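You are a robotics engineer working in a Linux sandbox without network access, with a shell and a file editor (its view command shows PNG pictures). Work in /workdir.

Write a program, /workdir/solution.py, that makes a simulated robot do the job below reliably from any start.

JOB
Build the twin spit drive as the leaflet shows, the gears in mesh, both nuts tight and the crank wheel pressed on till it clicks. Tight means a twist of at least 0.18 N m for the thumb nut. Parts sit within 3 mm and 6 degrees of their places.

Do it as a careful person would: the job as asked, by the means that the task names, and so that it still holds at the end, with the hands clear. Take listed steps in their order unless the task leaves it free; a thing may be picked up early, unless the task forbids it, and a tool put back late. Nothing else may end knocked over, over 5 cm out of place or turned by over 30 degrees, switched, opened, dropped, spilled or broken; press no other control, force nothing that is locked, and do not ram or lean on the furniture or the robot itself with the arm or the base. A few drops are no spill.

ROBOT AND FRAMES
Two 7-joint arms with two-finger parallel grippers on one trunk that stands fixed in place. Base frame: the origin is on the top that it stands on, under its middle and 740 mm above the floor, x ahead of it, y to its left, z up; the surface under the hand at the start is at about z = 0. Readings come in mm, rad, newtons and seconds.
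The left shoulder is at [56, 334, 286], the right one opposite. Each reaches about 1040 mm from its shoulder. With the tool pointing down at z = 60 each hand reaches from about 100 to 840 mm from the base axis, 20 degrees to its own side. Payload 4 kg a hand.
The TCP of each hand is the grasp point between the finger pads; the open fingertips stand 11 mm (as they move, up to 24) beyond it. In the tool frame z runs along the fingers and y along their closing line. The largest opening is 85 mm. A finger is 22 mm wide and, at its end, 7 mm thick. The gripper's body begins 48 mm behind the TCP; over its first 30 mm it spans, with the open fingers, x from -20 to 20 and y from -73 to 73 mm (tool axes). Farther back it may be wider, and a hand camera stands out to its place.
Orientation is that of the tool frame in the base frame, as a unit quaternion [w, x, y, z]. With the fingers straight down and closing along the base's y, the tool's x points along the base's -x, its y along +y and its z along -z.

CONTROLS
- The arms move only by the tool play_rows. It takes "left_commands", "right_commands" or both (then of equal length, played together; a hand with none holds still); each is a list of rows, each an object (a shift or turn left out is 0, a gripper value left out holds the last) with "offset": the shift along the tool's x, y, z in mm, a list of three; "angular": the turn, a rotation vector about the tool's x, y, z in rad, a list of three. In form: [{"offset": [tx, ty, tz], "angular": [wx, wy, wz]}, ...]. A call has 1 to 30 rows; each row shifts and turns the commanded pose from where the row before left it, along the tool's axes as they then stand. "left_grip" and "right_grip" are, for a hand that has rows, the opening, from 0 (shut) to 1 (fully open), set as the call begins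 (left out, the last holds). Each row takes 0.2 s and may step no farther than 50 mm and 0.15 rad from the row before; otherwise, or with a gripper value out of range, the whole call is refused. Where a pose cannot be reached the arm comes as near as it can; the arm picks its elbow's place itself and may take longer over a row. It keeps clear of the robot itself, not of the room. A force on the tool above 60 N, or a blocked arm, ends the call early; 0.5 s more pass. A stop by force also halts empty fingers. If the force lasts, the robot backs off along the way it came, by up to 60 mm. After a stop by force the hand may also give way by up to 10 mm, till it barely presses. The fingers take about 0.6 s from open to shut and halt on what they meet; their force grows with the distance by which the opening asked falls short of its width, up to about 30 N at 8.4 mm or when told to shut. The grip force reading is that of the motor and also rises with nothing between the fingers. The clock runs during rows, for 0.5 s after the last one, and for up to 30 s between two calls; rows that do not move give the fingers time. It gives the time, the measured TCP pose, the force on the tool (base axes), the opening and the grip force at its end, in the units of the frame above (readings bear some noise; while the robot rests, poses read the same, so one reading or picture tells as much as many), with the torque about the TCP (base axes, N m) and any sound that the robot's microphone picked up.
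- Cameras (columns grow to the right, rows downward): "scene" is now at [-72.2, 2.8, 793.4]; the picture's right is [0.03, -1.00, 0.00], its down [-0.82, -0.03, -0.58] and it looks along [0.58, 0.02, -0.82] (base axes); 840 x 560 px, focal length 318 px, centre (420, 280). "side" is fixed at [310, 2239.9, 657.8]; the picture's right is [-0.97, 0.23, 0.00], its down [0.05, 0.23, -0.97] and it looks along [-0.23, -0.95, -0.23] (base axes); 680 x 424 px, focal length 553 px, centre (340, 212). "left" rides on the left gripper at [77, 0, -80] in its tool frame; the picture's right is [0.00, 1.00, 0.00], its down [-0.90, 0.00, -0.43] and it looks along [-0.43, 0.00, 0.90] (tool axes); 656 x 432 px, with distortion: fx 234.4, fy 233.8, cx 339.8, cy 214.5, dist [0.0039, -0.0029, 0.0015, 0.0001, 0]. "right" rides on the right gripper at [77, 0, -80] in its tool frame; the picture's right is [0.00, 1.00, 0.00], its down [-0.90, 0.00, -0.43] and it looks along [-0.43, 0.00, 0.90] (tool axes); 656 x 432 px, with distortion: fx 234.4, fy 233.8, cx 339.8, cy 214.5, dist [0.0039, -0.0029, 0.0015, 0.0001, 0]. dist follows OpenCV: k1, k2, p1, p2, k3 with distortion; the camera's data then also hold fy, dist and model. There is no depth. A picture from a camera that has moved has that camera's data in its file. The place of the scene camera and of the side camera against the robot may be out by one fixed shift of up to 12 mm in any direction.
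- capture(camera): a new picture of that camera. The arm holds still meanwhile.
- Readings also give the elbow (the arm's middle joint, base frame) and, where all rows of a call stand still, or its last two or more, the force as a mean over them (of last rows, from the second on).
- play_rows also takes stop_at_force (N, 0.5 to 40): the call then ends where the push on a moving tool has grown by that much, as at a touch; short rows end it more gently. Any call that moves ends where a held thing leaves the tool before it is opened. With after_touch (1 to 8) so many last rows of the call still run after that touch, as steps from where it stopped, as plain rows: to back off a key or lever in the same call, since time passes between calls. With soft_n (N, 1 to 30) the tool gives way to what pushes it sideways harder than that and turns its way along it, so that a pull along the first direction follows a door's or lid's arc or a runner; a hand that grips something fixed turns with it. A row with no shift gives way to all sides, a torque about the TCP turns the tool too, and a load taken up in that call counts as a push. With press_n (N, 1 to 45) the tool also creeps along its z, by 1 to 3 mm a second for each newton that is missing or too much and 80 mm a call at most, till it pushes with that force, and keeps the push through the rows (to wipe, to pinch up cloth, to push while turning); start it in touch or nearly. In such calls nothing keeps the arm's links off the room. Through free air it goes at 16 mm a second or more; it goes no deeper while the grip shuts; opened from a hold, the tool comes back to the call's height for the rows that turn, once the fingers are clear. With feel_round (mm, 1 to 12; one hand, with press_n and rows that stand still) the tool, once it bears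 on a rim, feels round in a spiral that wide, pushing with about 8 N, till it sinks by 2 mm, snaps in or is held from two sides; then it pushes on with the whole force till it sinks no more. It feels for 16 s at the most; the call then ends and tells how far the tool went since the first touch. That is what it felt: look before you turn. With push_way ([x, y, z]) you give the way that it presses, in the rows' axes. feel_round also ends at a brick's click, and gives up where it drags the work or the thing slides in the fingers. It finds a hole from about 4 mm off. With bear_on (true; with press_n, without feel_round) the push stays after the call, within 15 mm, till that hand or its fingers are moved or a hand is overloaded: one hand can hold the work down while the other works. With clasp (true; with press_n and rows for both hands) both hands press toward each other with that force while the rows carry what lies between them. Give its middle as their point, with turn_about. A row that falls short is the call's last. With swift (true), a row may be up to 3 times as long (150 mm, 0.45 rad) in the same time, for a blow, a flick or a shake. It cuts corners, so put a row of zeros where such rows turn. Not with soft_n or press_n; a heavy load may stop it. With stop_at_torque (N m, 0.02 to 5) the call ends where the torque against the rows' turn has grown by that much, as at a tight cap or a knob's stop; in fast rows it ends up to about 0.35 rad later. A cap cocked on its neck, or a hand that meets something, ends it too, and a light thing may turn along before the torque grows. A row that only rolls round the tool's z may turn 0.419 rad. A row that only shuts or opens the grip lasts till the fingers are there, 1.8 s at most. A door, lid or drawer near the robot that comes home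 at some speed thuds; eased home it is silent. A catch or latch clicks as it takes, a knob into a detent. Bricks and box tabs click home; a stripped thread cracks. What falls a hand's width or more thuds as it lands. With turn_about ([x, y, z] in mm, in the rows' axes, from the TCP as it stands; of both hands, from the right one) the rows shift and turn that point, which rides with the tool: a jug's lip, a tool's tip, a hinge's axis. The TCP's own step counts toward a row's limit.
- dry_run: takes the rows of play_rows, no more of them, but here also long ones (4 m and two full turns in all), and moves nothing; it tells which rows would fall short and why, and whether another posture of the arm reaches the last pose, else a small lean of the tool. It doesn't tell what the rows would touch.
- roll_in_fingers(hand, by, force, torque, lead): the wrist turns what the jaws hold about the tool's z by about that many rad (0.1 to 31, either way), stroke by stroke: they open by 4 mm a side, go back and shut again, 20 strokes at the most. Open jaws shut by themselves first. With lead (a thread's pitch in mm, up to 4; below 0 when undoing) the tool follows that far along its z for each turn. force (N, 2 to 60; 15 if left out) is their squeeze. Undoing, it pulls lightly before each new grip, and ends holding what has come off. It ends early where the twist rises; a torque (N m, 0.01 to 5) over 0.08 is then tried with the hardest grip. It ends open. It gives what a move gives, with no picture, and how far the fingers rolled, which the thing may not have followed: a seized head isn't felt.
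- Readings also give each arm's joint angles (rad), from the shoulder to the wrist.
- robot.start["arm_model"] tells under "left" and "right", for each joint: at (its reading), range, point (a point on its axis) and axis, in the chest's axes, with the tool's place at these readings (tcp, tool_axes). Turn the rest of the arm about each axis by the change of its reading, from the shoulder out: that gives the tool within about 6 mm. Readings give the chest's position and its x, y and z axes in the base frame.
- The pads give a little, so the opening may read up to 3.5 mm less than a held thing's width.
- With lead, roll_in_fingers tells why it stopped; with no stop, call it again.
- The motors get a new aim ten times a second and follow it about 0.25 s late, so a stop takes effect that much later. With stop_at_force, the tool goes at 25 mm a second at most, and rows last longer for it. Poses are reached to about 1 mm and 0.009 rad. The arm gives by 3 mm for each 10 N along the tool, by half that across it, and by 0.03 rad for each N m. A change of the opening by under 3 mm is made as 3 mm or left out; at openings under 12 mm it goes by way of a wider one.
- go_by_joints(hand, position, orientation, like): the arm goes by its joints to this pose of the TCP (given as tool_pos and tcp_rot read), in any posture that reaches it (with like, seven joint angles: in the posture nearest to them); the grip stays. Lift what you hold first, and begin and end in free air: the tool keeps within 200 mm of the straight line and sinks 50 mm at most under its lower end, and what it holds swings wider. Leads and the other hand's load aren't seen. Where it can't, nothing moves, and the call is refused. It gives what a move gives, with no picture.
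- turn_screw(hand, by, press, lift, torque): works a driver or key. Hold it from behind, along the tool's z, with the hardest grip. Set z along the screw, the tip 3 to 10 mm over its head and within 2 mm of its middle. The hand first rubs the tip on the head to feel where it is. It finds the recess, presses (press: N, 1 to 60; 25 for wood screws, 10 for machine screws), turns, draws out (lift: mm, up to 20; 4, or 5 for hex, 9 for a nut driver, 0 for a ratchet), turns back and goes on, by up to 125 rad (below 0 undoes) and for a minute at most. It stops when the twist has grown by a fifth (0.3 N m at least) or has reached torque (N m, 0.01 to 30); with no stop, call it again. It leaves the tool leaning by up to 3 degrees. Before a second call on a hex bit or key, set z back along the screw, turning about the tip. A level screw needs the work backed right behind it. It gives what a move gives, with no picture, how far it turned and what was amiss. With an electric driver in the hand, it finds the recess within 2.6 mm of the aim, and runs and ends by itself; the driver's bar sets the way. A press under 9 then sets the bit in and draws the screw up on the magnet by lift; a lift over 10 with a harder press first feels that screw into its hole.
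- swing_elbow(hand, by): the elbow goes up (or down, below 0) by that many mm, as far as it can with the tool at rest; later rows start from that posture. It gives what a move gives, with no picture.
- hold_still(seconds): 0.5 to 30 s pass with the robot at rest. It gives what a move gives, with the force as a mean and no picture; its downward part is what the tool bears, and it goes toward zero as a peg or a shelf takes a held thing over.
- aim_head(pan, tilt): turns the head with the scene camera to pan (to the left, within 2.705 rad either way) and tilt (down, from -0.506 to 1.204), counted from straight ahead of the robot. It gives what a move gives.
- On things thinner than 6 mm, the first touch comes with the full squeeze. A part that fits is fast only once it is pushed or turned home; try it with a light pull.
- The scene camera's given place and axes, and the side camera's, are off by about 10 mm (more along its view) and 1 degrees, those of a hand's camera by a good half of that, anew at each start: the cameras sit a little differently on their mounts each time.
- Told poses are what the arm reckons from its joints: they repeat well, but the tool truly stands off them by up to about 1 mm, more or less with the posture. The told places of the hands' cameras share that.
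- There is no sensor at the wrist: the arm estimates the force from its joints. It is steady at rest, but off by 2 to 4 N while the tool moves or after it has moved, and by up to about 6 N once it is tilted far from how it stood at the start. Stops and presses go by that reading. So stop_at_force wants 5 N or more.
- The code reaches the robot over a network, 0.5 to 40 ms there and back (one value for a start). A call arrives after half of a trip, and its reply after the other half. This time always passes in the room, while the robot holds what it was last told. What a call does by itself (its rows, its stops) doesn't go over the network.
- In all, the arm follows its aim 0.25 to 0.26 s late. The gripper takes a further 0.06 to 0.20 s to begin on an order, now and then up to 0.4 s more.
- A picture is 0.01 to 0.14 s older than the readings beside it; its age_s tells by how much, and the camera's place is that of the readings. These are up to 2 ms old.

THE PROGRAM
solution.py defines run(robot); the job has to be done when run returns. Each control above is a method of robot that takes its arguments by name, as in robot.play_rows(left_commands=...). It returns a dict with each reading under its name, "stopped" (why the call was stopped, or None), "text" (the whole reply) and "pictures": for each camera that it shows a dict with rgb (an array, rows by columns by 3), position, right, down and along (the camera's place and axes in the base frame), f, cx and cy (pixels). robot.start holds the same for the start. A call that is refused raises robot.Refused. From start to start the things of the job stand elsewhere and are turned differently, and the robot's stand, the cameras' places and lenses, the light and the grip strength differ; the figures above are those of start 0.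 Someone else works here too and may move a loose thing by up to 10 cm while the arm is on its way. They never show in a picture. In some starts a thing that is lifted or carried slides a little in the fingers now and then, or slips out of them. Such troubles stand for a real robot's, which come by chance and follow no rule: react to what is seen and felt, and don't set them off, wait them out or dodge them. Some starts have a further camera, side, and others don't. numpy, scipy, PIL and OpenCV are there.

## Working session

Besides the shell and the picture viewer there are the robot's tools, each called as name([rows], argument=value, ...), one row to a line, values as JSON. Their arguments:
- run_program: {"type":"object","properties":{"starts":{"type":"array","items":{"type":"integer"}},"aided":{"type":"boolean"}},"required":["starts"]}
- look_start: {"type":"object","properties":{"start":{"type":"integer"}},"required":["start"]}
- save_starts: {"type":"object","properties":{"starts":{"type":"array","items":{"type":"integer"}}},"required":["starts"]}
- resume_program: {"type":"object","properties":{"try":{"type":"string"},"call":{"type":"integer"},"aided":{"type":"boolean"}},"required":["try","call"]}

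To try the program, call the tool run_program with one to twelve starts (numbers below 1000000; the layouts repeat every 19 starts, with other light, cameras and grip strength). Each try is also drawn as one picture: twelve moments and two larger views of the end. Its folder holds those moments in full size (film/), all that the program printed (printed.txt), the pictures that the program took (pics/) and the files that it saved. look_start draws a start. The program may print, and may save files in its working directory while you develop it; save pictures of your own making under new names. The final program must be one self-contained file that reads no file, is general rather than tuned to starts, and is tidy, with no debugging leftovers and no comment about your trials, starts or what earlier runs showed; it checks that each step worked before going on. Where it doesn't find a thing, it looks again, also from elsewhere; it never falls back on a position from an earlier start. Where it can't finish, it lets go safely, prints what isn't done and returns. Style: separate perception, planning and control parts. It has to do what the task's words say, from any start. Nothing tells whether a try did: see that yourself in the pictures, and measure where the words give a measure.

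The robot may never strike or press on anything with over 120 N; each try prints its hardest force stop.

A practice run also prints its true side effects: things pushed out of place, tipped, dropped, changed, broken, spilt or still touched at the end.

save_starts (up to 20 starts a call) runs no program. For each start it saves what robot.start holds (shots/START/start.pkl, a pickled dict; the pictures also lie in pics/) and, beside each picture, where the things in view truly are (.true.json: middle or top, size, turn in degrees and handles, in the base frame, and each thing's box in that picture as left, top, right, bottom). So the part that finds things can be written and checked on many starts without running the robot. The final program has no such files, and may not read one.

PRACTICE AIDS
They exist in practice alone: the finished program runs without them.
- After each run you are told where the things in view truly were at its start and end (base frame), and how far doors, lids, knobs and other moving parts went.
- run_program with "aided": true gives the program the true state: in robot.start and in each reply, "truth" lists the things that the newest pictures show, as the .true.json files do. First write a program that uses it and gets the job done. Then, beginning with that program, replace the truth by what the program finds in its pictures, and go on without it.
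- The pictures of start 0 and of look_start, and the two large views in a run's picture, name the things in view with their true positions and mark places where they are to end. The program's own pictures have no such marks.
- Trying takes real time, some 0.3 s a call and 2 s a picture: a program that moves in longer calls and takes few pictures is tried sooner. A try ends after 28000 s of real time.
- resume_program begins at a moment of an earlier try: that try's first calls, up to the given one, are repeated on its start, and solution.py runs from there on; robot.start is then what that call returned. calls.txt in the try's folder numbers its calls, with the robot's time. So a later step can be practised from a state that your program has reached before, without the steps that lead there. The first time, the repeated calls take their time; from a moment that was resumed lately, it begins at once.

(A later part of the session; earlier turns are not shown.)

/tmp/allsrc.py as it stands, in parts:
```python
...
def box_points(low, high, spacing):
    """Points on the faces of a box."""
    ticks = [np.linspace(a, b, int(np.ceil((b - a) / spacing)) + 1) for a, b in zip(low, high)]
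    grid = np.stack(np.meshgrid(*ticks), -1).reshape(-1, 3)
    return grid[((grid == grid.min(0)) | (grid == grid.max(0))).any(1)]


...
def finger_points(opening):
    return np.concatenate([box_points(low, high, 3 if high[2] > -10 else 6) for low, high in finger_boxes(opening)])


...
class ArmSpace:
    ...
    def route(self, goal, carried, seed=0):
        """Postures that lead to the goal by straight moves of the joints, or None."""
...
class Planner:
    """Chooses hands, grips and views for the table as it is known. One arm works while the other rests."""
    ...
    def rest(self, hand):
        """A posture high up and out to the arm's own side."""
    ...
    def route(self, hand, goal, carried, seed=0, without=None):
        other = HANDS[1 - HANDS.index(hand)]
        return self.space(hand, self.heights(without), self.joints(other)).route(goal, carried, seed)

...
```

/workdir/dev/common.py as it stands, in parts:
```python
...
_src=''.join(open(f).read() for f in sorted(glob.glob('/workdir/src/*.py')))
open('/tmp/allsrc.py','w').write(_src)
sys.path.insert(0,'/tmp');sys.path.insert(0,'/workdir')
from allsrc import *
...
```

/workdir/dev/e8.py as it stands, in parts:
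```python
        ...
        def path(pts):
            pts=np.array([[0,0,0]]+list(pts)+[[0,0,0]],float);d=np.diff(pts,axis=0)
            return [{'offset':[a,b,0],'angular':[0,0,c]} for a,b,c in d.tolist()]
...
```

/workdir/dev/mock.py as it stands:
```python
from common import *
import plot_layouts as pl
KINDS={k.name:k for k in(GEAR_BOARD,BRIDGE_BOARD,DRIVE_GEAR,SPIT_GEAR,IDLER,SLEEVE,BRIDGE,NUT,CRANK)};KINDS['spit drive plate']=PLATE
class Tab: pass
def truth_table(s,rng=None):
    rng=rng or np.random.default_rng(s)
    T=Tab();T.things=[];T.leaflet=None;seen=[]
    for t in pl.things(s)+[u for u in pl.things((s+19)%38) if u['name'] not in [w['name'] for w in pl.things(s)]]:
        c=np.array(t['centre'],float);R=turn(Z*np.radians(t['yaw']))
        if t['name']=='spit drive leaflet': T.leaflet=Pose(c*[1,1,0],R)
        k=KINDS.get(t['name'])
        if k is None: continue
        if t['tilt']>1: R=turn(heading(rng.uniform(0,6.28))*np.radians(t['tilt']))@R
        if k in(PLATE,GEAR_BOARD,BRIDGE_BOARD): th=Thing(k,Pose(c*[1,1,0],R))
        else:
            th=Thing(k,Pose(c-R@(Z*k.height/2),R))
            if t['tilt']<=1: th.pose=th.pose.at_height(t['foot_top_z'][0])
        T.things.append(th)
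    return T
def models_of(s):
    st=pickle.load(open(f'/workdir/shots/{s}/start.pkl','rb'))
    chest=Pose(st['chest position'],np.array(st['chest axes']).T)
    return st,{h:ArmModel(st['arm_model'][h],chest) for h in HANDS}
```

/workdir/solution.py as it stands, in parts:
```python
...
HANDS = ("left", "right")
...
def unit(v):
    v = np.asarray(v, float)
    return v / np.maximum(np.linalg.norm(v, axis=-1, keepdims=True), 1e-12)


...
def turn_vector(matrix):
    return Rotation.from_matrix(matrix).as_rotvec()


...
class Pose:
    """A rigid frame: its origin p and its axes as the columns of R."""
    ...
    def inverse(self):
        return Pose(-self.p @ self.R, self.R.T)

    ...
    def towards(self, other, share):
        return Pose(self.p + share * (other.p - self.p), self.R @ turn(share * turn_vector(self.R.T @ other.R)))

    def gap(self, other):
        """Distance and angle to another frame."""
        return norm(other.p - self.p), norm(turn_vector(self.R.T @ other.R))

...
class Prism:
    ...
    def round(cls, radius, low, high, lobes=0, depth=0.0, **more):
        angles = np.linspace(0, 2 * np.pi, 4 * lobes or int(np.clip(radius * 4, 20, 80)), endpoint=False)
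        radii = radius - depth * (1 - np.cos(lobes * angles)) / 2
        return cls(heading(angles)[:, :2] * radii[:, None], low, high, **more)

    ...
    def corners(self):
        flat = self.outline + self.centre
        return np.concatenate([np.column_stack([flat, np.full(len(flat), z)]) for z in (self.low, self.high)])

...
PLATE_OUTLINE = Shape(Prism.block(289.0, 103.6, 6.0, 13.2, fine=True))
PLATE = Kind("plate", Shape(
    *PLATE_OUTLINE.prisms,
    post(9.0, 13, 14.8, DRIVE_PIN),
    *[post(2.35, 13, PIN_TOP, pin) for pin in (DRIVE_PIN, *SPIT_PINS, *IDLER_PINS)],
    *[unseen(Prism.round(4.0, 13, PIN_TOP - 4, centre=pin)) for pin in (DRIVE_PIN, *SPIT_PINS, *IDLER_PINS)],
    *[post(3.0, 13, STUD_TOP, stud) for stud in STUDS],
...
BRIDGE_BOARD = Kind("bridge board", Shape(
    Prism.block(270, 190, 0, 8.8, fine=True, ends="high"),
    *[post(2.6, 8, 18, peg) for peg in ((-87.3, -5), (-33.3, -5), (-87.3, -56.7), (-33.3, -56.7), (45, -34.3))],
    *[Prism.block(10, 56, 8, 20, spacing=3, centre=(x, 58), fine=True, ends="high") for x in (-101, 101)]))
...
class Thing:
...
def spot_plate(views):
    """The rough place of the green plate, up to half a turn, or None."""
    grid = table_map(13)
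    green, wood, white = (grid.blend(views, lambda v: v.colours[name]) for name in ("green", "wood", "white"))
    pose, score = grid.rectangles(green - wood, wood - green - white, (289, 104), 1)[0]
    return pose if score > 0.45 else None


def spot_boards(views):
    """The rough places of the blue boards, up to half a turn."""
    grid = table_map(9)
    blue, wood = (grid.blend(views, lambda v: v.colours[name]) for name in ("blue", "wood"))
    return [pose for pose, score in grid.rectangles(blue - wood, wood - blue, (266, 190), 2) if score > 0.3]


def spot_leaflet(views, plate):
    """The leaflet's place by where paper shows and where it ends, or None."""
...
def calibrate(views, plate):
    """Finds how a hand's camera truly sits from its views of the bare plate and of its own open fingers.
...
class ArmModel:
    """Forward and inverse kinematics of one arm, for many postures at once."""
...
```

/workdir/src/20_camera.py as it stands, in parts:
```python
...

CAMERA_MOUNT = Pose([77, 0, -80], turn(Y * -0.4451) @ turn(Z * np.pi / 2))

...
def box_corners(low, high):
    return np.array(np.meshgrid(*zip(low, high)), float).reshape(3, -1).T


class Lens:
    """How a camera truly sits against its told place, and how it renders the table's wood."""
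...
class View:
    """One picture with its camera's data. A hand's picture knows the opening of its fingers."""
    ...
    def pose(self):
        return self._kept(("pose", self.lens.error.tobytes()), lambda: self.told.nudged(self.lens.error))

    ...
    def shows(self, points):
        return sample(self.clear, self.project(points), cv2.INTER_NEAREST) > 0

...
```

```bash
cd /workdir/; python - <<'E'
import re
s=open('dev/common.py').read()
s=s.replace("""open('/tmp/allsrc.py','w').write(_src)
sys.path.insert(0,'/tmp');sys.path.insert(0,'/workdir')""","""_d=f'/tmp/src{os.getpid()}';os.makedirs(_d,exist_ok=True);open(_d+'/allsrc.py','w').write(_src);open('/tmp/allsrc.py','w').write(_src)
sys.path.insert(0,_d);sys.path.insert(0,'/workdir')""")
open('dev/common.py','w').write(s)
E
cat dev/t1.py; cat dev/t2.py; export OMP_NUM_THREADS=1 OPENBLAS_NUM_THREADS=1; (timeout 500 python dev/p1.py 2 4 6 7 8 9 14 15 18 > /tmp/p1b.txt 2>&1 & timeout 500 python dev/t1.py > /tmp/t1.txt 2>&1; wait); tail -n +7 /tmp/p1b.txt; cat /tmp/t1.txt
```

```text
from common import *
from plot_layouts import things
for s in range(38):
    st=pickle.load(open(f'shots/{s}/start.pkl','rb'));t0=time.time()
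    V=[View(st['pictures'][c],Lens(),None if c=='scene' else 85) for c in('scene','left','right')]
    T={t['name']:t for t in things(s%19)};P=lambda t:Pose([*t['centre'][:2],0],turn(Z*np.radians(t['yaw'])))
    def err(p,n,per=np.pi):
        if p is None: return 'NONE'
        if n not in T: return '?'
        return f'{norm(p.p-P(T[n]).p):4.0f} {np.degrees(wrap(p.yaw-P(T[n]).yaw,per)):4.0f}'
    pl=spot_plate(V);B=spot_boards(V);lf=spot_leaflet(V,pl)
    print(s,err(pl,'spit drive plate'),'|',[min(err(b,'gear board'),err(b,'bridge board')) for b in B],'|',err(lf,'spit drive leaflet',2*np.pi),round(time.time()-t0,1))
from common import *
S=pickle.load(open('runs/004_start16/shots.pkl','rb'))
for idx in ([0,3,8],[2,6,9],[0,3],[1,4,7,10],[12],[0],range(12)):
    L=Lens()
    V=[View(S[i][2]['pictures']['right'],L,85.0) for i in idx]
    t=time.time()
    p,a=calibrate(V,Pose([488+8,31-10,0],turn(Z*np.radians(-17))))
    print(list(idx),p.p,round(np.degrees(p.yaw),2),round(a,2),L.error[:3],L.error[3:]*1000,round(time.time()-t,1))
# from start pictures only
import plot_layouts as pl
for s in range(0,38,1):
    st=pickle.load(open(f'shots/{s}/start.pkl','rb'))
    tr=[t for t in pl.things(s) if t['name']=='spit drive plate'][0]
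    for h in HANDS:
        L=Lens();v=View(st['pictures'][h],L,85.0)
        P=Pose(np.array(tr['centre'])*[1,1,0],turn(Z*np.radians(tr['yaw'])))
        if not v.shows(P(PLATE_OUTLINE.corners)).mean()>.7: continue
        p,a=calibrate([v],P.shifted([5,-5,0]))
        print(s,h,p.p-P.p,round(np.degrees(wrap(p.yaw-P.yaw)),1),round(a,2),L.error[:3],L.error[3:]*1000)
2 53 s travel 56 drive r c2.0 p0 t0 r11/1 | spit  r c3.1 p12 t5 r1/1 | spit  r c2.1 p0 t16 r1/1 | idler r c2.8 p0 t0 r1/1 | idler r c2.9 p0 t0 r1/1 | space l c4.9 p12 t12 r21/1 | space l c2.9 p0 t0 r1/1 | beari l c2.2 p0 t0 r1/1 | thumb l c1.6 p0 t0 r1/1 | thumb lSTAGE c9.3 p24 t3 r1/1 | crank l c1.8 p0 t0 r1/1
4 40 s travel 48 drive r c1.8 p0 t0 r11/1 | spit  r c1.5 p0 t0 r1/1 | spit  r c1.8 p0 t0 r1/1 | idler r c2.7 p0 t0 r1/1 | idler r c2.4 p0 t0 r1/1 | space l c3.8 p0 t0 r11/1 | space l c4.0 p12 t12 r1/1 | beari l c2.4 p0 t0 r1/1 | thumb l c1.7 p0 t0 r1/1 | thumb l c3.0 p0 t0 r1/1 | crank l c3.0 p0 t17 r1/1
6 44 s travel 56 drive r c1.9 p0 t0 r11/1 | spit  r c1.7 p0 t0 r1/1 | spit  r c2.8 p12 t12 r1/1 | idler r c2.9 p0 t0 r1/1 | idler l c4.2 p0 t25 r21/1 | space l c3.0 p0 t0 r1/1 | space l c3.0 p0 t0 r1/1 | beari l c2.6 p0 t0 r1/1 | thumb lSTAGE c5.7 p36 t7 r1/1 | thumb l c2.6 p0 t0 r1/1 | crank l c1.9 p0 t0 r1/1
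7 38 s travel 60 drive r c2.1 p0 t0 r11/1 | spit  r c1.8 p0 t0 r1/1 | spit  r c1.4 p0 t0 r1/1 | idler r c2.4 p0 t0 r1/1 | idler r c2.2 p0 t0 r1/1 | space r c3.3 p0 t0 r1/1 | space NONE(90) | beari r c2.4 p0 t0 r1/1 | thumb l c2.8 p0 t0 r11/1 | thumb r c3.7 p0 t0 r12/1 | crank l c3.1 p0 t0 r11/1
8 46 s travel 71 drive r c2.3 p0 t0 r11/1 | spit  r c2.1 p0 t17 r1/1 | spit  r c1.6 p0 t0 r1/1 | idler r c4.6 p0 t29 r1/1 | idler r c2.5 p0 t0 r1/1 | space l c3.1 p0 t0 r11/1 | space l c3.7 p0 t0 r1/1 | beari l c4.0 p0 t0 r1/1 | thumb l c1.8 p0 t0 r1/1 | thumb l c4.0 p0 t9 r1/1 | crank l c2.3 p0 t0 r1/1
9 43 s travel 65 drive r c1.6 p0 t0 r11/1 | spit  r c1.6 p0 t0 r1/1 | spit  r c1.9 p0 t0 r1/1 | idler r c2.6 p0 t0 r1/1 | idler r c3.3 p0 t0 r1/1 | space l c5.4 p0 t0 r11/1 | space l c4.6 p0 t0 r1/1 | beari l c4.3 p0 t0 r1/1 | thumb lSTAGE c6.2 p45 t4 r1/2 | thumb l c4.0 p0 t0 r2/1 | crank l c2.6 p0 t0 r1/1
14 45 s travel 58 drive r c1.9 p0 t0 r11/1 | spit  r c2.8 p0 t17 r1/1 | spit  r c1.8 p0 t0 r1/1 | idler r c2.8 p0 t0 r1/1 | idler r c2.9 p0 t0 r1/1 | space l c4.5 p0 t0 r11/1 | space l c3.4 p0 t0 r1/1 | beari l c2.4 p0 t0 r1/1 | thumb l c2.6 p0 t0 r1/1 | thumb lSTAGE c7.0 p45 t8 r1/1 | crank l c2.6 p0 t0 r1/1
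15 52 s travel 70 drive r c2.7 p0 t0 r11/1 | spit  r c3.6 p0 t15 r1/1 | spit  r c2.3 p0 t0 r1/1 | idler r c3.8 p0 t0 r1/1 | idler r c4.6 p12 t12 r1/1 | space l c4.4 p0 t0 r11/1 | space l c3.2 p0 t0 r1/1 | beari l c2.8 p0 t0 r1/1 | thumb lSTAGE c8.6 p55 t14 r1/1 | thumb l c2.6 p0 t0 r2/1 | crank l c1.9 p0 t0 r1/1
18 50 s travel 56 drive r c1.9 p0 t0 r11/1 | spit  r c1.9 p0 t0 r1/1 | spit  r c2.8 p0 t16 r1/1 | idler r c2.8 p0 t0 r1/1 | idler r c2.6 p0 t0 r1/1 | space r c9.2 p55 t35 r1/2 | space l c3.7 p0 t0 r11/1 | beari l c3.5 p0 t0 r1/1 | thumb lSTAGE c6.5 p24 t21 r1/2 | thumb l c1.6 p0 t0 r1/1 | crank l c2.4 p0 t0 r1/1
0    9   -1 | ['  10    1', '   5   -2'] |   12   -1 1.3
1    5    2 | ['  13    4', '   5    0'] |   29    3 1.0
2    2   -1 | ['   2    2', '   1    0'] |    8   -0 1.1
3    4   -1 | [' 625    0', '   5    0'] |    8   -1 1.1
4   11   -1 | ['   8    1', '  11    1'] |    2    1 1.2
5    3    1 | ['  25    0', '   9    0'] |   26    0 1.1
6    6    0 | ['   9    0', '   0    2'] |    4    0 1.3
7    6    1 | ['   9    1', '   6   -1'] |    4   -0 1.1
8   12    0 | ['  10    2', '   9    1'] |    9   -0 1.1
9    4    1 | ['  12   -1', '   3    1'] |    5    0 1.0
10    7   -2 | ['   9    1', '   7   -1'] |    5    0 1.1
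11    9    0 | [' 623    0', '  28    0'] |    5    0 1.1
12    4   -2 | ['   5   -1', '   1   -2'] |    4    0 1.1
13    9    1 | ['?', '?'] |   13    1 1.1
14    4   -1 | ['   5    1', '   3    2'] |    7   -1 1.2
15    1    1 | ['   1   -1', '   3    0'] |    4   -0 1.1
16   13    0 | ['  18    0', '   5    1'] | NONE 1.3
17    6    1 | [' 656   10', '  35  -90'] | NONE 1.1
18    2    2 | ['   5    0', '   5    3'] |   16   -2 1.2
19    3   -1 | ['   1    1', '   3   -2'] |    5    1 1.3
20    8    2 | ['   9   -4', '  13    0'] |   12    4 1.1
21    9   -1 | ['   8    2', '  14    0'] |   19    3 1.2
22    4   -1 | ['  23    0', ' 621    0'] |    7    0 1.2
23    0   -1 | ['   3    1', '   3    1'] |    5    1 1.1
24    4    1 | ['   9    0', '  11    0'] |    4   -1 1.1
25    6    0 | ['   9    0', '   5   -2'] |    4   -0 1.2
26    6    1 | ['   3    1', '   1   -1'] |    7   -0 1.1
27    7    0 | ['   8    2', '  10    1'] | NONE 1.1
28    7    1 | ['   7   -1', '   6    1'] |    2    1 1.0
29    3    2 | ['   1   -1', '   4    1'] |    6   -1 1.2
30    4    0 | ['   5   -4', ' 630    0'] |    5    0 1.2
31    4    2 | ['  44   -2', '   5   -1'] |    5    1 1.3
32   16   -3 | ['?', '?'] |    8    0 1.2
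33    4   -1 | ['   1   -3', '   3    2'] |    8    1 1.2
34    6    1 | ['   6   -1', '   9    0'] | NONE 1.1
35    3    0 | ['   6    0', '   5    1'] |   12    1 1.2
36   11    1 | [' 649   10', '  21   -2'] |    9    1 1.2
37    5    2 | ['   4   -1', '   3    0'] |    8    0 1.0
```

```bash
cd /workdir/; cat dev/e8.py dev/e6.py; python - <<'E'
import pickle
st=pickle.load(open('shots/0/start.pkl','rb'))
print(st.keys()); print(st['arm_model']['left']['range']); print(st['text'][-600:])
S=pickle.load(open('runs/010_start16/shots.pkl','rb'))
print(S[0][3]['text']); print(S[0][2]['truth'][:3])
E
ls runs/010_start16; cat runs/009_start16/printed.txt | cut -c1-400 | head -30
```

```text
def run(robot):
    B=Lab(robot);
    B.L['left'].error=np.array([-1.446,2.055,10.476,-.0007,.0058,.0032]);B.L['left'].calibrated=True
    P=Pose([487.61,30.94,0],turn(Z*np.radians(-20.35)))
    h='left';yaw=P.yaw
    def pick(kind,c,R,lev,yaw0=0,z=10):
        B.move(h,Pose([*c[:2],130],R),grip=min(85,kind.width+18))
        v=B.look(h,'hover '+kind.name)
        part,a=fit_shape([v],kind.shape,Pose([*c[:2],z]).spun(yaw0),[2,2,0,0,0,.1 if kind.period else 0]);print(kind.name,part.p,a)
        G=Pose(part.p+Z*(lev+fingertip(kind.width)),R)
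        B.move(h,G.raised(30),still=0);B.move(h,G,step=10);B.say(h,' at grasp')
        r=B.grip(h,0);B.say(h,' shut')
        held=B.pose(h).inverse()@part
        B.move(h,G.raised(20),G.at_height(130),step=20)
        return held
    def place(kind,held,target,lift,extra=4,force=8):
        goal=target@held.inverse()
        B.move(h,goal.at_height(130),goal.raised(lift+8))
        v=B.look(h,'held '+kind.name)
        f,a=fit_shape([v],kind.shape,v.tool@held,[2,2,1,.03,.03,.1 if kind.period else 0]);held2=v.tool.inverse()@f
        print(' held',held.p,held2.p,np.degrees(held.gap(held2)[1]),a,np.degrees(f.tilt))
        goal=target@held2.inverse() if kind is BRIDGE else Pose(target.p-B.pose(h).R@held2.p,B.pose(h).R)
        B.move(h,goal.raised(lift+3));B.say(h,' above')
        r=B.move(h,B.pose(h).at_height(goal.p[2]-extra),step=3,still=0,stop_at_force=force);B.say(h,' down');print(' left',B.pose(h).p-goal.p)
        B.look(h,'down '+kind.name)
        return goal
    def leave(kind):
        r=B.grip(h,min(85,kind.width+14));B.say(h,' open')
        B.move(h,B.pose(h).raised(20),B.pose(h).at_height(140),step=20)
        B.look(h,'placed '+kind.name)
    try:
        def tr(n): print('   T',[(t['centre'],t['tilt'],t['yaw']) for t in B.shots[-1][2]['truth'] if t['name']==n])
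        def path(pts):
            pts=np.array([[0,0,0]]+list(pts)+[[0,0,0]],float);d=np.diff(pts,axis=0)
            return [{'offset':[a,b,0],'angular':[0,0,c]} for a,b,c in d.tolist()]
        B.move(h,B.pose(h).at_height(130))
        held=pick(CRANK,(533,437),pointing_down(np.radians(-53)),2.5,np.radians(-53))
        R=pointing_down(yaw)
        goal=place(CRANK,held,Pose(P([0,-4,52.5]),R@held.R),13,extra=0);tr('crank wheel')
        for f in(10,15,20,25,30):
            r=B.call('play_rows',left_commands=[{}]*5,press_n=f);B.say(h,'press %d'%f,r);B.look(h,'pressed');tr('crank wheel')
            if 'click' in r['text']:print(r['text'][-400:]);break
        r=B.move(h,B.pose(h).raised(4),step=2);B.say(h,'pull',r);B.look(h,'pulled');tr('crank wheel');tr('drive gear')
        r=B.move(h,B.pose(h).raised(-3),step=2,stop_at_force=6)
        leave(CRANK)
        for c,stud,gy in[((498,316),STUDS[0],45)]:
            held=pick(NUT,c,pointing_down(np.radians(gy)),2.5)
            R=pointing_down(yaw)
            place(NUT,held,Pose(P([*stud,48]),R@held.R),12.5,extra=0);tr('thumb nut')
            for i in range(8):
                q=B.r[h+'_joint angles'][6]
                sg=B.A[h].forward(B.r[h+'_joint angles'])[1][0,6]@B.pose(h).axis
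                room=2.9-q*sg;n=int(np.ceil(room/.41))
                r=B.call('play_rows',left_commands=[{'offset':[0,0,room/n*1.25/6.283],'angular':[0,0,room/n]}]*n,stop_at_torque=.2);B.say(h,' turn %.2f'%room,r)
                if r['stopped']:break
                B.grip(h,36);q=B.r[h+'_joint angles'][6];room=2.9+q*sg;n=int(np.ceil(room/.41))
                r=B.call('play_rows',left_commands=[{'angular':[0,0,-room/n]}]*n);B.say(h,' back',r)
                B.look(h,'rolled');tr('thumb nut');B.grip(h,0)
            r=B.call('roll_in_fingers',hand=h,by=3,force=20,torque=.3,lead=1.25);B.say(h,' roll',r);B.look(h,'rolled');tr('thumb nut')
            leave(NUT)
    finally: B.save()
def run(robot):
    B=Lab(robot);
    B.L['left'].error=np.array([-1.446,2.055,10.476,-.0007,.0058,.0032]);B.L['left'].calibrated=True
    P=Pose([487.61,30.94,0],turn(Z*np.radians(-20.35)))
    h='left';yaw=P.yaw
    def pick(kind,c,R,lev,yaw0=0,z=10):
        B.move(h,Pose([*c[:2],130],R),grip=min(85,kind.width+18))
        v=B.look(h,'hover '+kind.name)
        part,a=fit_shape([v],kind.shape,Pose([*c[:2],z]).spun(yaw0),[2,2,0,0,0,.1 if kind.period else 0]);print(kind.name,part.p,a)
        G=Pose(part.p+Z*(lev+fingertip(kind.width)),R)
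        B.move(h,G.raised(30),still=0);B.move(h,G,step=10);B.say(h,' at grasp')
        r=B.grip(h,0);B.say(h,' shut')
        held=B.pose(h).inverse()@part
        B.move(h,G.raised(20),G.at_height(130),step=20)
        return held
    def place(kind,held,target,lift,extra=4,force=8):
        goal=target@held.inverse()
        B.move(h,goal.at_height(130),goal.raised(lift+8))
        v=B.look(h,'held '+kind.name)
        f,a=fit_shape([v],kind.shape,v.tool@held,[2,2,1,.03,.03,.1 if kind.period else 0]);held2=v.tool.inverse()@f
        print(' held',held.p,held2.p,np.degrees(held.gap(held2)[1]),a,np.degrees(f.tilt))
        goal=target@held2.inverse() if kind is BRIDGE else Pose(target.p-B.pose(h).R@held2.p,B.pose(h).R)
        B.move(h,goal.raised(lift+3));B.say(h,' above')
        r=B.move(h,B.pose(h).at_height(goal.p[2]-extra),step=3,still=0,stop_at_force=force);B.say(h,' down');print(' left',B.pose(h).p-goal.p)
        B.look(h,'down '+kind.name)
        return goal
    def leave(kind):
        r=B.grip(h,min(85,kind.width+14));B.say(h,' open')
        B.move(h,B.pose(h).raised(20),B.pose(h).at_height(140),step=20)
        B.look(h,'placed '+kind.name)
    try:
        def tr(n): print('   T',[(t['centre'],t['tilt'],t['yaw']) for t in B.shots[-1][2]['truth'] if t['name']==n])
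        def path(pts):
            pts=np.array([[0,0,0]]+list(pts)+[[0,0,0]],float);d=np.diff(pts,axis=0)
            return [{'offset':[a,b,0],'angular':[0,0,c]} for a,b,c in d.tolist()]
        for amp in(.7,1.2,1.8):
            t=np.arange(1,17)*np.pi/4
            r=B.call('play_rows',left_commands=path(np.c_[amp*np.cos(t),amp*np.sin(t),amp/100*np.sin(t*1.5)]),press_n=6);B.say(h,'wiggle',r)
            B.look(h,'wiggled');tr('bearing bridge')
            if B.pose(h).p[2]<61:break
        leave(BRIDGE);tr('bearing bridge')
        for c,stud in[((546,278),STUDS[0])]:
            held=pick(NUT,c,pointing_down(np.radians(45)),2.5)
            R=pointing_down(yaw)
            place(NUT,held,Pose(P([*stud,48]),R@held.R),12.5,extra=0);tr('thumb nut')
            for i in range(5):
                r=B.call('roll_in_fingers',hand=h,by=12,force=20,torque=.25,lead=1.25);B.say(h,' roll',r)
                B.look(h,'rolled');tr('thumb nut')
    finally: B.save()
dict_keys(['stopped', 'text', 'clock', 'left_tool_pos', 'left_tcp_rot', 'left_force', 'left_moment', 'left_grip_width', 'left_finger_force', 'left_joint angles', 'left_elbow', 'right_tool_pos', 'right_tcp_rot', 'right_force', 'right_moment', 'right_grip_width', 'right_finger_force', 'right_joint angles', 'right_elbow', 'chest position', 'chest axes', 'head pan, tilt', 'pictures', 'arm_model'])
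[[-3.05433, 3.05433], [-2.19911, 2.19911], [-3.05433, 3.05433], [0.03491, 2.53073], [-3.05433, 3.05433], [-2.04204, 2.04204], [-3.05433, 3.05433]]
ft_moment: [0.0, 0.0, 0.0]
left_grip_width: 85.3
left_finger_force: 0.1
left_joint angles: [-0.857, 0.557, -1.487, 1.539, 0.553, 1.552, 2.515]
left_elbow: [192.8, 500.9, 646.9]
right_tool_pos: [371.5, -57.8, 328.9]
right_tcp_rot: [0.0, 0.0, 1.0, 0.0]
right_force: [0.0, 0.0, 0.0]
right_moment: [0.0, 0.0, 0.0]
right_grip_width: 85.3
right_finger_force: 0.0
right_joint angles: [0.555, 0.262, -0.213, 1.489, 0.056, 1.398, 2.37]
right_elbow: [153.9, -278.1, 693.0]
chest position: [-0.1, -0.1, 285.8]
chest axes: [[1.0, 0.0004, 0.0], [-0.0004, 1.0, 0.0], [0.0, 0.0, 1.0]]
head pan, tilt: [0.031, 0.958]
clock: 195.6
left_tool_pos: [534.2, 438.0, 130.6]
left_tcp_rot: [-0.001, 0.448, 0.894, -0.002]
left_force: [-1.0, 1.7, 0.4]
left_moment: [-0.27, -0.22, 0.09]
left_grip_width: 68.6
left_finger_force: 0.0
left_joint angles: [0.501, 1.084, 1.503, 1.655, -1.086, 1.475, -1.101]
left_elbow: [393.9, 160.1, 477.0]
right_tool_pos: [450.3, -399.7, 299.9]
right_tcp_rot: [0.003, 0.181, 0.984, 0.001]
right_force: [0.5, -0.5, 1.3]
right_moment: [0.03, 0.27, -0.02]
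right_grip_width: 31.6
right_finger_force: 0.0
right_joint angles: [-0.403, 0.237, -0.281, 1.62, 0.065, 1.288, 2.892]
right_elbow: [147.0, -373.0, 694.8]
left joints allow a turn about the tool's z of: [5.934, -2.094]
chest position: [-0.0, -0.0, 285.8]
chest axes: [[1.0, 0.0, 0.0], [0.0, 1.0, 0.0], [0.0, 0.0, 1.0]]
[{'name': 'spit drive plate', 'centre': [488.0, 31.0, 30.0], 'size': [290.0, 104.0, 60.0], 'yaw': -20.0, 'tilt': 0, 'foot_top_z': [0.0, 60.0]}, {'name': 'spit gear', 'centre': [560.0, 0.0, 36.0], 'size': [62.0, 62.0, 41.0], 'yaw': 37.0, 'tilt': 0, 'foot_top_z': [15.0, 56.0]}, {'name': 'idler gear', 'centre': [532.0, 36.0, 27.0], 'size': [41.0, 40.0, 24.0], 'yaw': -142.0, 'tilt': 0, 'foot_top_z': [15.0, 40.0]}]
calls.txt
film
film.png
pics
printed.txt
shots.pkl
solution.py
thumb nut [498.04 315.43  10.  ] 0.7948084308282873
 at grasp [498.  315.6  36.8] F [0.4, 1.2, 1.0] M [-0.11, 0.05, 0.2] w 45.6 0.0 t 196.2  
 shut [498.  315.6  36.7] F [0.8, 1.5, 0.6] M [-0.2, 0.13, 0.16] w 27.3 41.7 t 197.8  
 held [ 0.13 -0.24 26.7 ] [ 0.2   0.09 26.85] 0.9357969881411561 0.4575561658344238 1.2755427357143845
 above [602.3 -15.8  90.3] F [1.6, 2.2, 0.5] M [-0.24, 0.14, 0.26] w 27.3 41.5 t 204.1  
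 down [602.7 -15.3  82.5] F [1.1, 1.9, -0.3] M [-0.22, 0.09, 0.19] w 26.9 41.6 t 205.9 stopped in row 6 (left hand): the force on the tool changed by as much 
 left [-0.06  0.75  7.65]
   T [([554.0, 362.0, 17.0], 0, -35.0), ([603.0, -16.0, 63.0], 0, -41.0)]
 roll [602.7 -15.2  79.6] F [0.3, 1.6, 0.6] M [-0.35, -0.02, 0.21] w 41.0 0.0 t 254.2  ['fingers rolled: 12.008', 'strokes: 5']
   T [([554.0, 362.0, 17.0], 0, -35.0), ([603.0, -16.0, 60.0], 0, -6.0)]
 roll [603.6 -15.1  76.9] F [0.6, 2.3, 0.4] M [-0.37, 0.07, 0.08] w 41.0 0.0 t 302.8  ['fingers rolled: 12.008', 'strokes: 5']
   T [([554.0, 362.0, 17.0], 0, -35.0), ([603.0, -16.0, 58.0], 0, 27.0)]
 roll [602.2 -15.1  74.2] F [0.8, 1.5, 0.2] M [-0.14, 0.07, 0.16] w 41.0 0.0 t 360.1  ['fingers rolled: 12.008', 'strokes: 5']
   T [([554.0, 362.0, 17.0], 0, -35.0), ([603.0, -16.0, 55.0], 0, 59.0)]
 roll [602.7 -15.5  73.1] F [0.9, 2.8, -0.7] M [-0.54, 0.19, 0.04] w 41.0 0.1 t 384.6 the twist at the wrist rose to the torque asked for ['fingers rolled: 1.972', 'strokes: 4']
   T [([554.0, 362.0, 17.0], 0, -35.0), ([603.0, -16.0, 55.0], 0, -65.0)]
 roll [602.8 -15.6  72.7] F [0.7, 1.8, -1.6] M [-0.17, 0.12, 0.1] w 41.0 0.1 t 396.0 the twist at the wrist rose to the torque asked for ['fingers rolled: 0.035', 'strokes: 2']
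   T [([554.0, 362.0, 17.0], 0, -35.0), ([603.0, -16.0, 55.0], 0, -67.0)]
 open [602.8 -15.6  72.6] F [0.8, 1.7, -1.7] M [-0.15, 0.14, 0.11] w 41.0 0.1 t 396.7  
thumb nut [553.9  361.82  10.  ] 0.7690487700224717
 at grasp [554.4 361.1  38.5] F [0.7, 0.5, 4.5] M [-0.2, 0.19, 0.25] w 45.6 0.8 t 405.3  
 shut [555.3 361.3  40.7] F [0.8, 0.5, 8.0] M [-0.3, 0.38, 0.03] w 27.3 41.7 t 406.9  
 held [ 0.81 -1.42 30.69] [ 0.05  0.04 32.4 ] 0.8991507948332057 0.4654444789231397 0.5047344448369285
 above [370.5  70.5  95.9] F [-0.2, 2.5, -1.0] M [-0.41, 0.07, 0.19] w 27.3 41.5 t 413.1  
 down [370.8  70.8  86.2] F [0.0, 1.3, 0.2] M [-0.26, 0.05, 0.14] w 26.9 41.7 t 415.0 stopped in row 6 (left hand): the force on the tool changed by as much 
 left [0.81 0.54 5.8 ]
   T [([370.0, 71.0, 63.0], 0, 31.0), ([603.0, -16.0, 55.0], 0, -67.0)]
 roll [369.7  70.8  84. ] F [1.1, 0.9, 1.1] M [-0.08, 0.04, 0.14] w 41.0 0.1 t 463.2  ['fingers rolled: 12.008', 'strokes: 5']
   T [([370.0, 71.0, 60.0], 0, 65.0), ([603.0, -16.0, 55.0], 0, -67.0)]
 roll [369.6  70.6  81.3] F [-0.4, 0.4, -1.0] M [-0.21, -0.08, 0.16] w 41.0 0.0 t 511.9  ['fingers rolled: 12.008', 'strokes: 5']
```

```bash
cd /workdir/; df -h . | tail -1; ls runs/010_start16/pics | head -8; head -5 runs/010_start16/calls.txt | cut -c1-250; du -sh runs/*; python - <<'E'
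import pickle,cv2,numpy as np,glob
S=pickle.load(open('runs/010_start16/shots.pkl','rb'))
f=sorted(glob.glob('runs/010_start16/pics/*left.png'))
for g in f[:3]:
    im=cv2.imread(g)[...,::-1]; print(g,np.abs(im.astype(int)-S[0][2]['pictures']['left']['rgb']).max())
E
```

```text
/dev/vda        252G  1.9G   80G   3% /
165_left.json
165_left.png
172_left.json
172_left.png
175_left.json
175_left.png
177_left.json
177_left.png
1 16.2 s go_by_joints
2 18.5 s go_by_joints
3 18.5 s capture
4 21.3 s play_rows
5 21.3 s capture
15M	runs/002_start0
44M	runs/003_start16
57M	runs/004_start16
34M	runs/006_start16
31M	runs/007_start16
20M	runs/008_start16
28M	runs/009_start16
25M	runs/010_start16
runs/010_start16/pics/165_left.png 0
runs/010_start16/pics/172_left.png 249
runs/010_start16/pics/175_left.png 249
```

```bash
cd /workdir/; cat > src/50_rig.py <<'E'
# ======================================================================================
# Control: the robot's motions
# ======================================================================================

class Mishap(Exception):
    """Something went otherwise than planned; the step may be tried again."""


class Rig:
    """The robot's controls, with its latest readings."""

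    def __init__(self, robot):
        self.robot, self.readings = robot, dict(robot.start)
        chest = Pose(robot.start["chest position"], np.transpose(robot.start["chest axes"]))
        self.models = {hand: ArmModel(robot.start["arm_model"][hand], chest) for hand in HANDS}
        self.lenses = {camera: Lens() for camera in robot.start["pictures"]}
        self.first_views = {camera: self._view(camera, picture) for camera, picture in robot.start["pictures"].items()}

    def call(self, control, **arguments):
        try:
            reply = getattr(self.robot, control)(**arguments)
        except self.robot.Refused as refusal:
            raise Mishap(f"{control} was refused: {refusal}") from refusal
        self.readings.update(reply)
        return reply

    def tool(self, hand):
        w, x, y, z = self.readings[f"{hand}_tcp_rot"]
        return Pose(self.readings[f"{hand}_tool_pos"], Rotation.from_quat([x, y, z, w]).as_matrix())

    def joints(self, hand):
        return np.array(self.readings[f"{hand}_joint angles"])

    def opening(self, hand):
        return self.readings[f"{hand}_grip_width"]

    def force(self, hand):
        return np.array(self.readings[f"{hand}_force"])

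    def _view(self, camera, picture):
        return View(picture, self.lenses[camera], self.opening(camera) if camera in HANDS else None)

    def look(self, camera):
        return self._view(camera, self.call("capture", camera=camera)["pictures"][camera])

    def swing(self, hand, joints, tool=None):
        """Goes to a posture by the joints; tool is the exact pose wanted there."""
        tool = tool or self.models[hand].pose(joints)
        x, y, z, w = Rotation.from_matrix(tool.R).as_quat().tolist()
        reply = self.call("go_by_joints", hand=hand, position=tool.p.tolist(), orientation=[w, x, y, z], like=joints.tolist())
        if reply["stopped"]:
            raise Mishap(f"the {hand} arm was stopped on its way: {reply['stopped']}")

    def glide(self, hand, *stops, step=25.0, opening=None, **options):
        """Moves the tool in straight lines through the stops. Returns the last reply."""
        path = [self.tool(hand)]
        for stop in stops:
            distance, angle = path[-1].gap(stop)
            count = int(max(distance / step, angle / 0.12)) + 1
            path += [path[-1].towards(stop, (k + 1) / count) for k in range(count)]
        steps = [a.inverse() @ b for a, b in itertools.pairwise(path)]
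        rows = [{"offset": s.p.tolist(), "angular": turn_vector(s.R).tolist()} for s in steps]
        rows += [{}] * (not options or not rows)
        if opening is not None:
            options[f"{hand}_grip"] = float(np.clip(opening / FULL_OPENING, 0, 1))
        for first in range(0, len(rows), 30):
            reply = self.call("play_rows", **{f"{hand}_commands": rows[first:first + 30]}, **options)
            if reply["stopped"]:
                break
        return reply

    def grip(self, hand, opening):
        return self.glide(hand, opening=opening)
E
python - <<'E'
s=open('/workdir/src/20_camera.py').read()
s=s.replace("CAMERA_MOUNT = Pose(","FULL_OPENING = 85.0\nCAMERA_MOUNT = Pose(")
open('/workdir/src/20_camera.py','w').write(s)
E
cat > src/30_table.py <<'E'
class Table:
    """What is known to stand on the table."""

    def __init__(self):
        self.plate, self.leaflet, self.boards, self.parts = None, None, [], []

    @property
    def things(self):
        return [self.plate] * (self.plate is not None) + self.boards + self.parts


E
cat > dev/rec.py <<'E'
import pickle,time
np.set_printoptions(precision=2,suppress=True,linewidth=150)
class Recorder:
    def __init__(s,robot):
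        s._r=robot;s.start=robot.start;s.Refused=robot.Refused;s.f=open('log.pkl','wb');s.n=0;s.t0=time.time()
        s.note('start',robot.start)
    def note(s,*a): pickle.dump(a,s.f);s.f.flush()
    def __getattr__(s,name):
        def f(**k):
            try: r=getattr(s._r,name)(**k)
            except s.Refused as e:
                s.note('refused',name,k,str(e));print('REFUSED',name,str(e)[:200]);raise
            s.n+=1;s.note('call',s.n,name,k,r)
            if 'lean' in r.get('text',''): print('!!',s.n,[l for l in r['text'].split('\n') if 'lean' in l])
            return r
        return f
E
cat > dev/e9.py <<'E'
def run(robot):
    robot=Recorder(robot);rig=Rig(robot);T=Table();P=Planner(rig.models,T,rig.joints)
    V=list(rig.first_views.values());cams={h:rig.first_views[h] for h in HANDS}
    plate=spot_plate(V);T.plate=Thing(PLATE,plate);T.leaflet=spot_leaflet(V,plate)
    spots=spot_boards(V);T.boards=[Thing(BRIDGE_BOARD,p) for p in spots]
    def follow(h,q,tool=None):
        if np.abs(rig.joints(h)-q).max()<.05 and tool is None: return
        r=P.route(h,q,finger_points(85)[::9])
        if r is None: raise Mishap('no route')
        for w in r[:-1]: rig.swing(h,w)
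        rig.swing(h,r[-1],tool)
        e=np.abs(rig.joints(h)-q).max()
        if e>.05: print('posture off',e)
    def look(hands,pts,dist,used,tag):
        a=P.look({h:cams[h] for h in hands},pts,dist,used)
        if a is None: print('no look',tag);return None
        o=HANDS[1-HANDS.index(a.hand)]
        follow(o,P.rest(o));follow(a.hand,a.joints,a.tool)
        v=rig.look(a.hand);robot.note('tag',robot.n,tag)
        print(tag,a.hand,a.tool.p,round(np.degrees(np.pi-a.tool.tilt)),round(a.cost,1),'shown',v.shows(pts).mean().round(2),rig.readings['clock'])
        return v
    if T.leaflet is None:
        along=unit(spots[0].p-spots[1].p)
        for sg in(1,-1):
            c=plate.p+sg*np.cross(Z,along)*230
            v=look(HANDS,box_corners(c-[200,200,0],c+[200,200,200]),(450,550),[],'leaflet')
            if v: V.append(v)
            T.leaflet=spot_leaflet(V,plate)
            if T.leaflet: break
    print('leaflet',T.leaflet.p,np.degrees(T.leaflet.yaw))
    for h in HANDS:
        W=[]
        for i in range(2):
            v=look([h],T.plate.pose(PLATE_OUTLINE.corners[::4]),(190,230,280),[w.pose.p for w in W],'plate')
            if v: W.append(v)
        p,a=calibrate(W,T.plate.pose);print('cal',h,p.p,round(a,2),rig.lenses[h].error)
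        if a>.5: T.plate.pose=p
    for b in sorted(T.boards,key=lambda b:b.pose.p[1]):
        W=[]
        pts=b.pose(box_points((-165,-125,15),(165,125,15),40))
        for i in range(3):
            v=look(HANDS,pts,(250,290,340),[w.pose.p for w in W],'board')
            if v: W.append(v)
    print('real',time.time()-robot.t0,'cpu',time.process_time(),'sim',rig.readings['clock'])
E
cat src/*.py dev/rec.py dev/e9.py > solution.py
```

```text
(no output)
```

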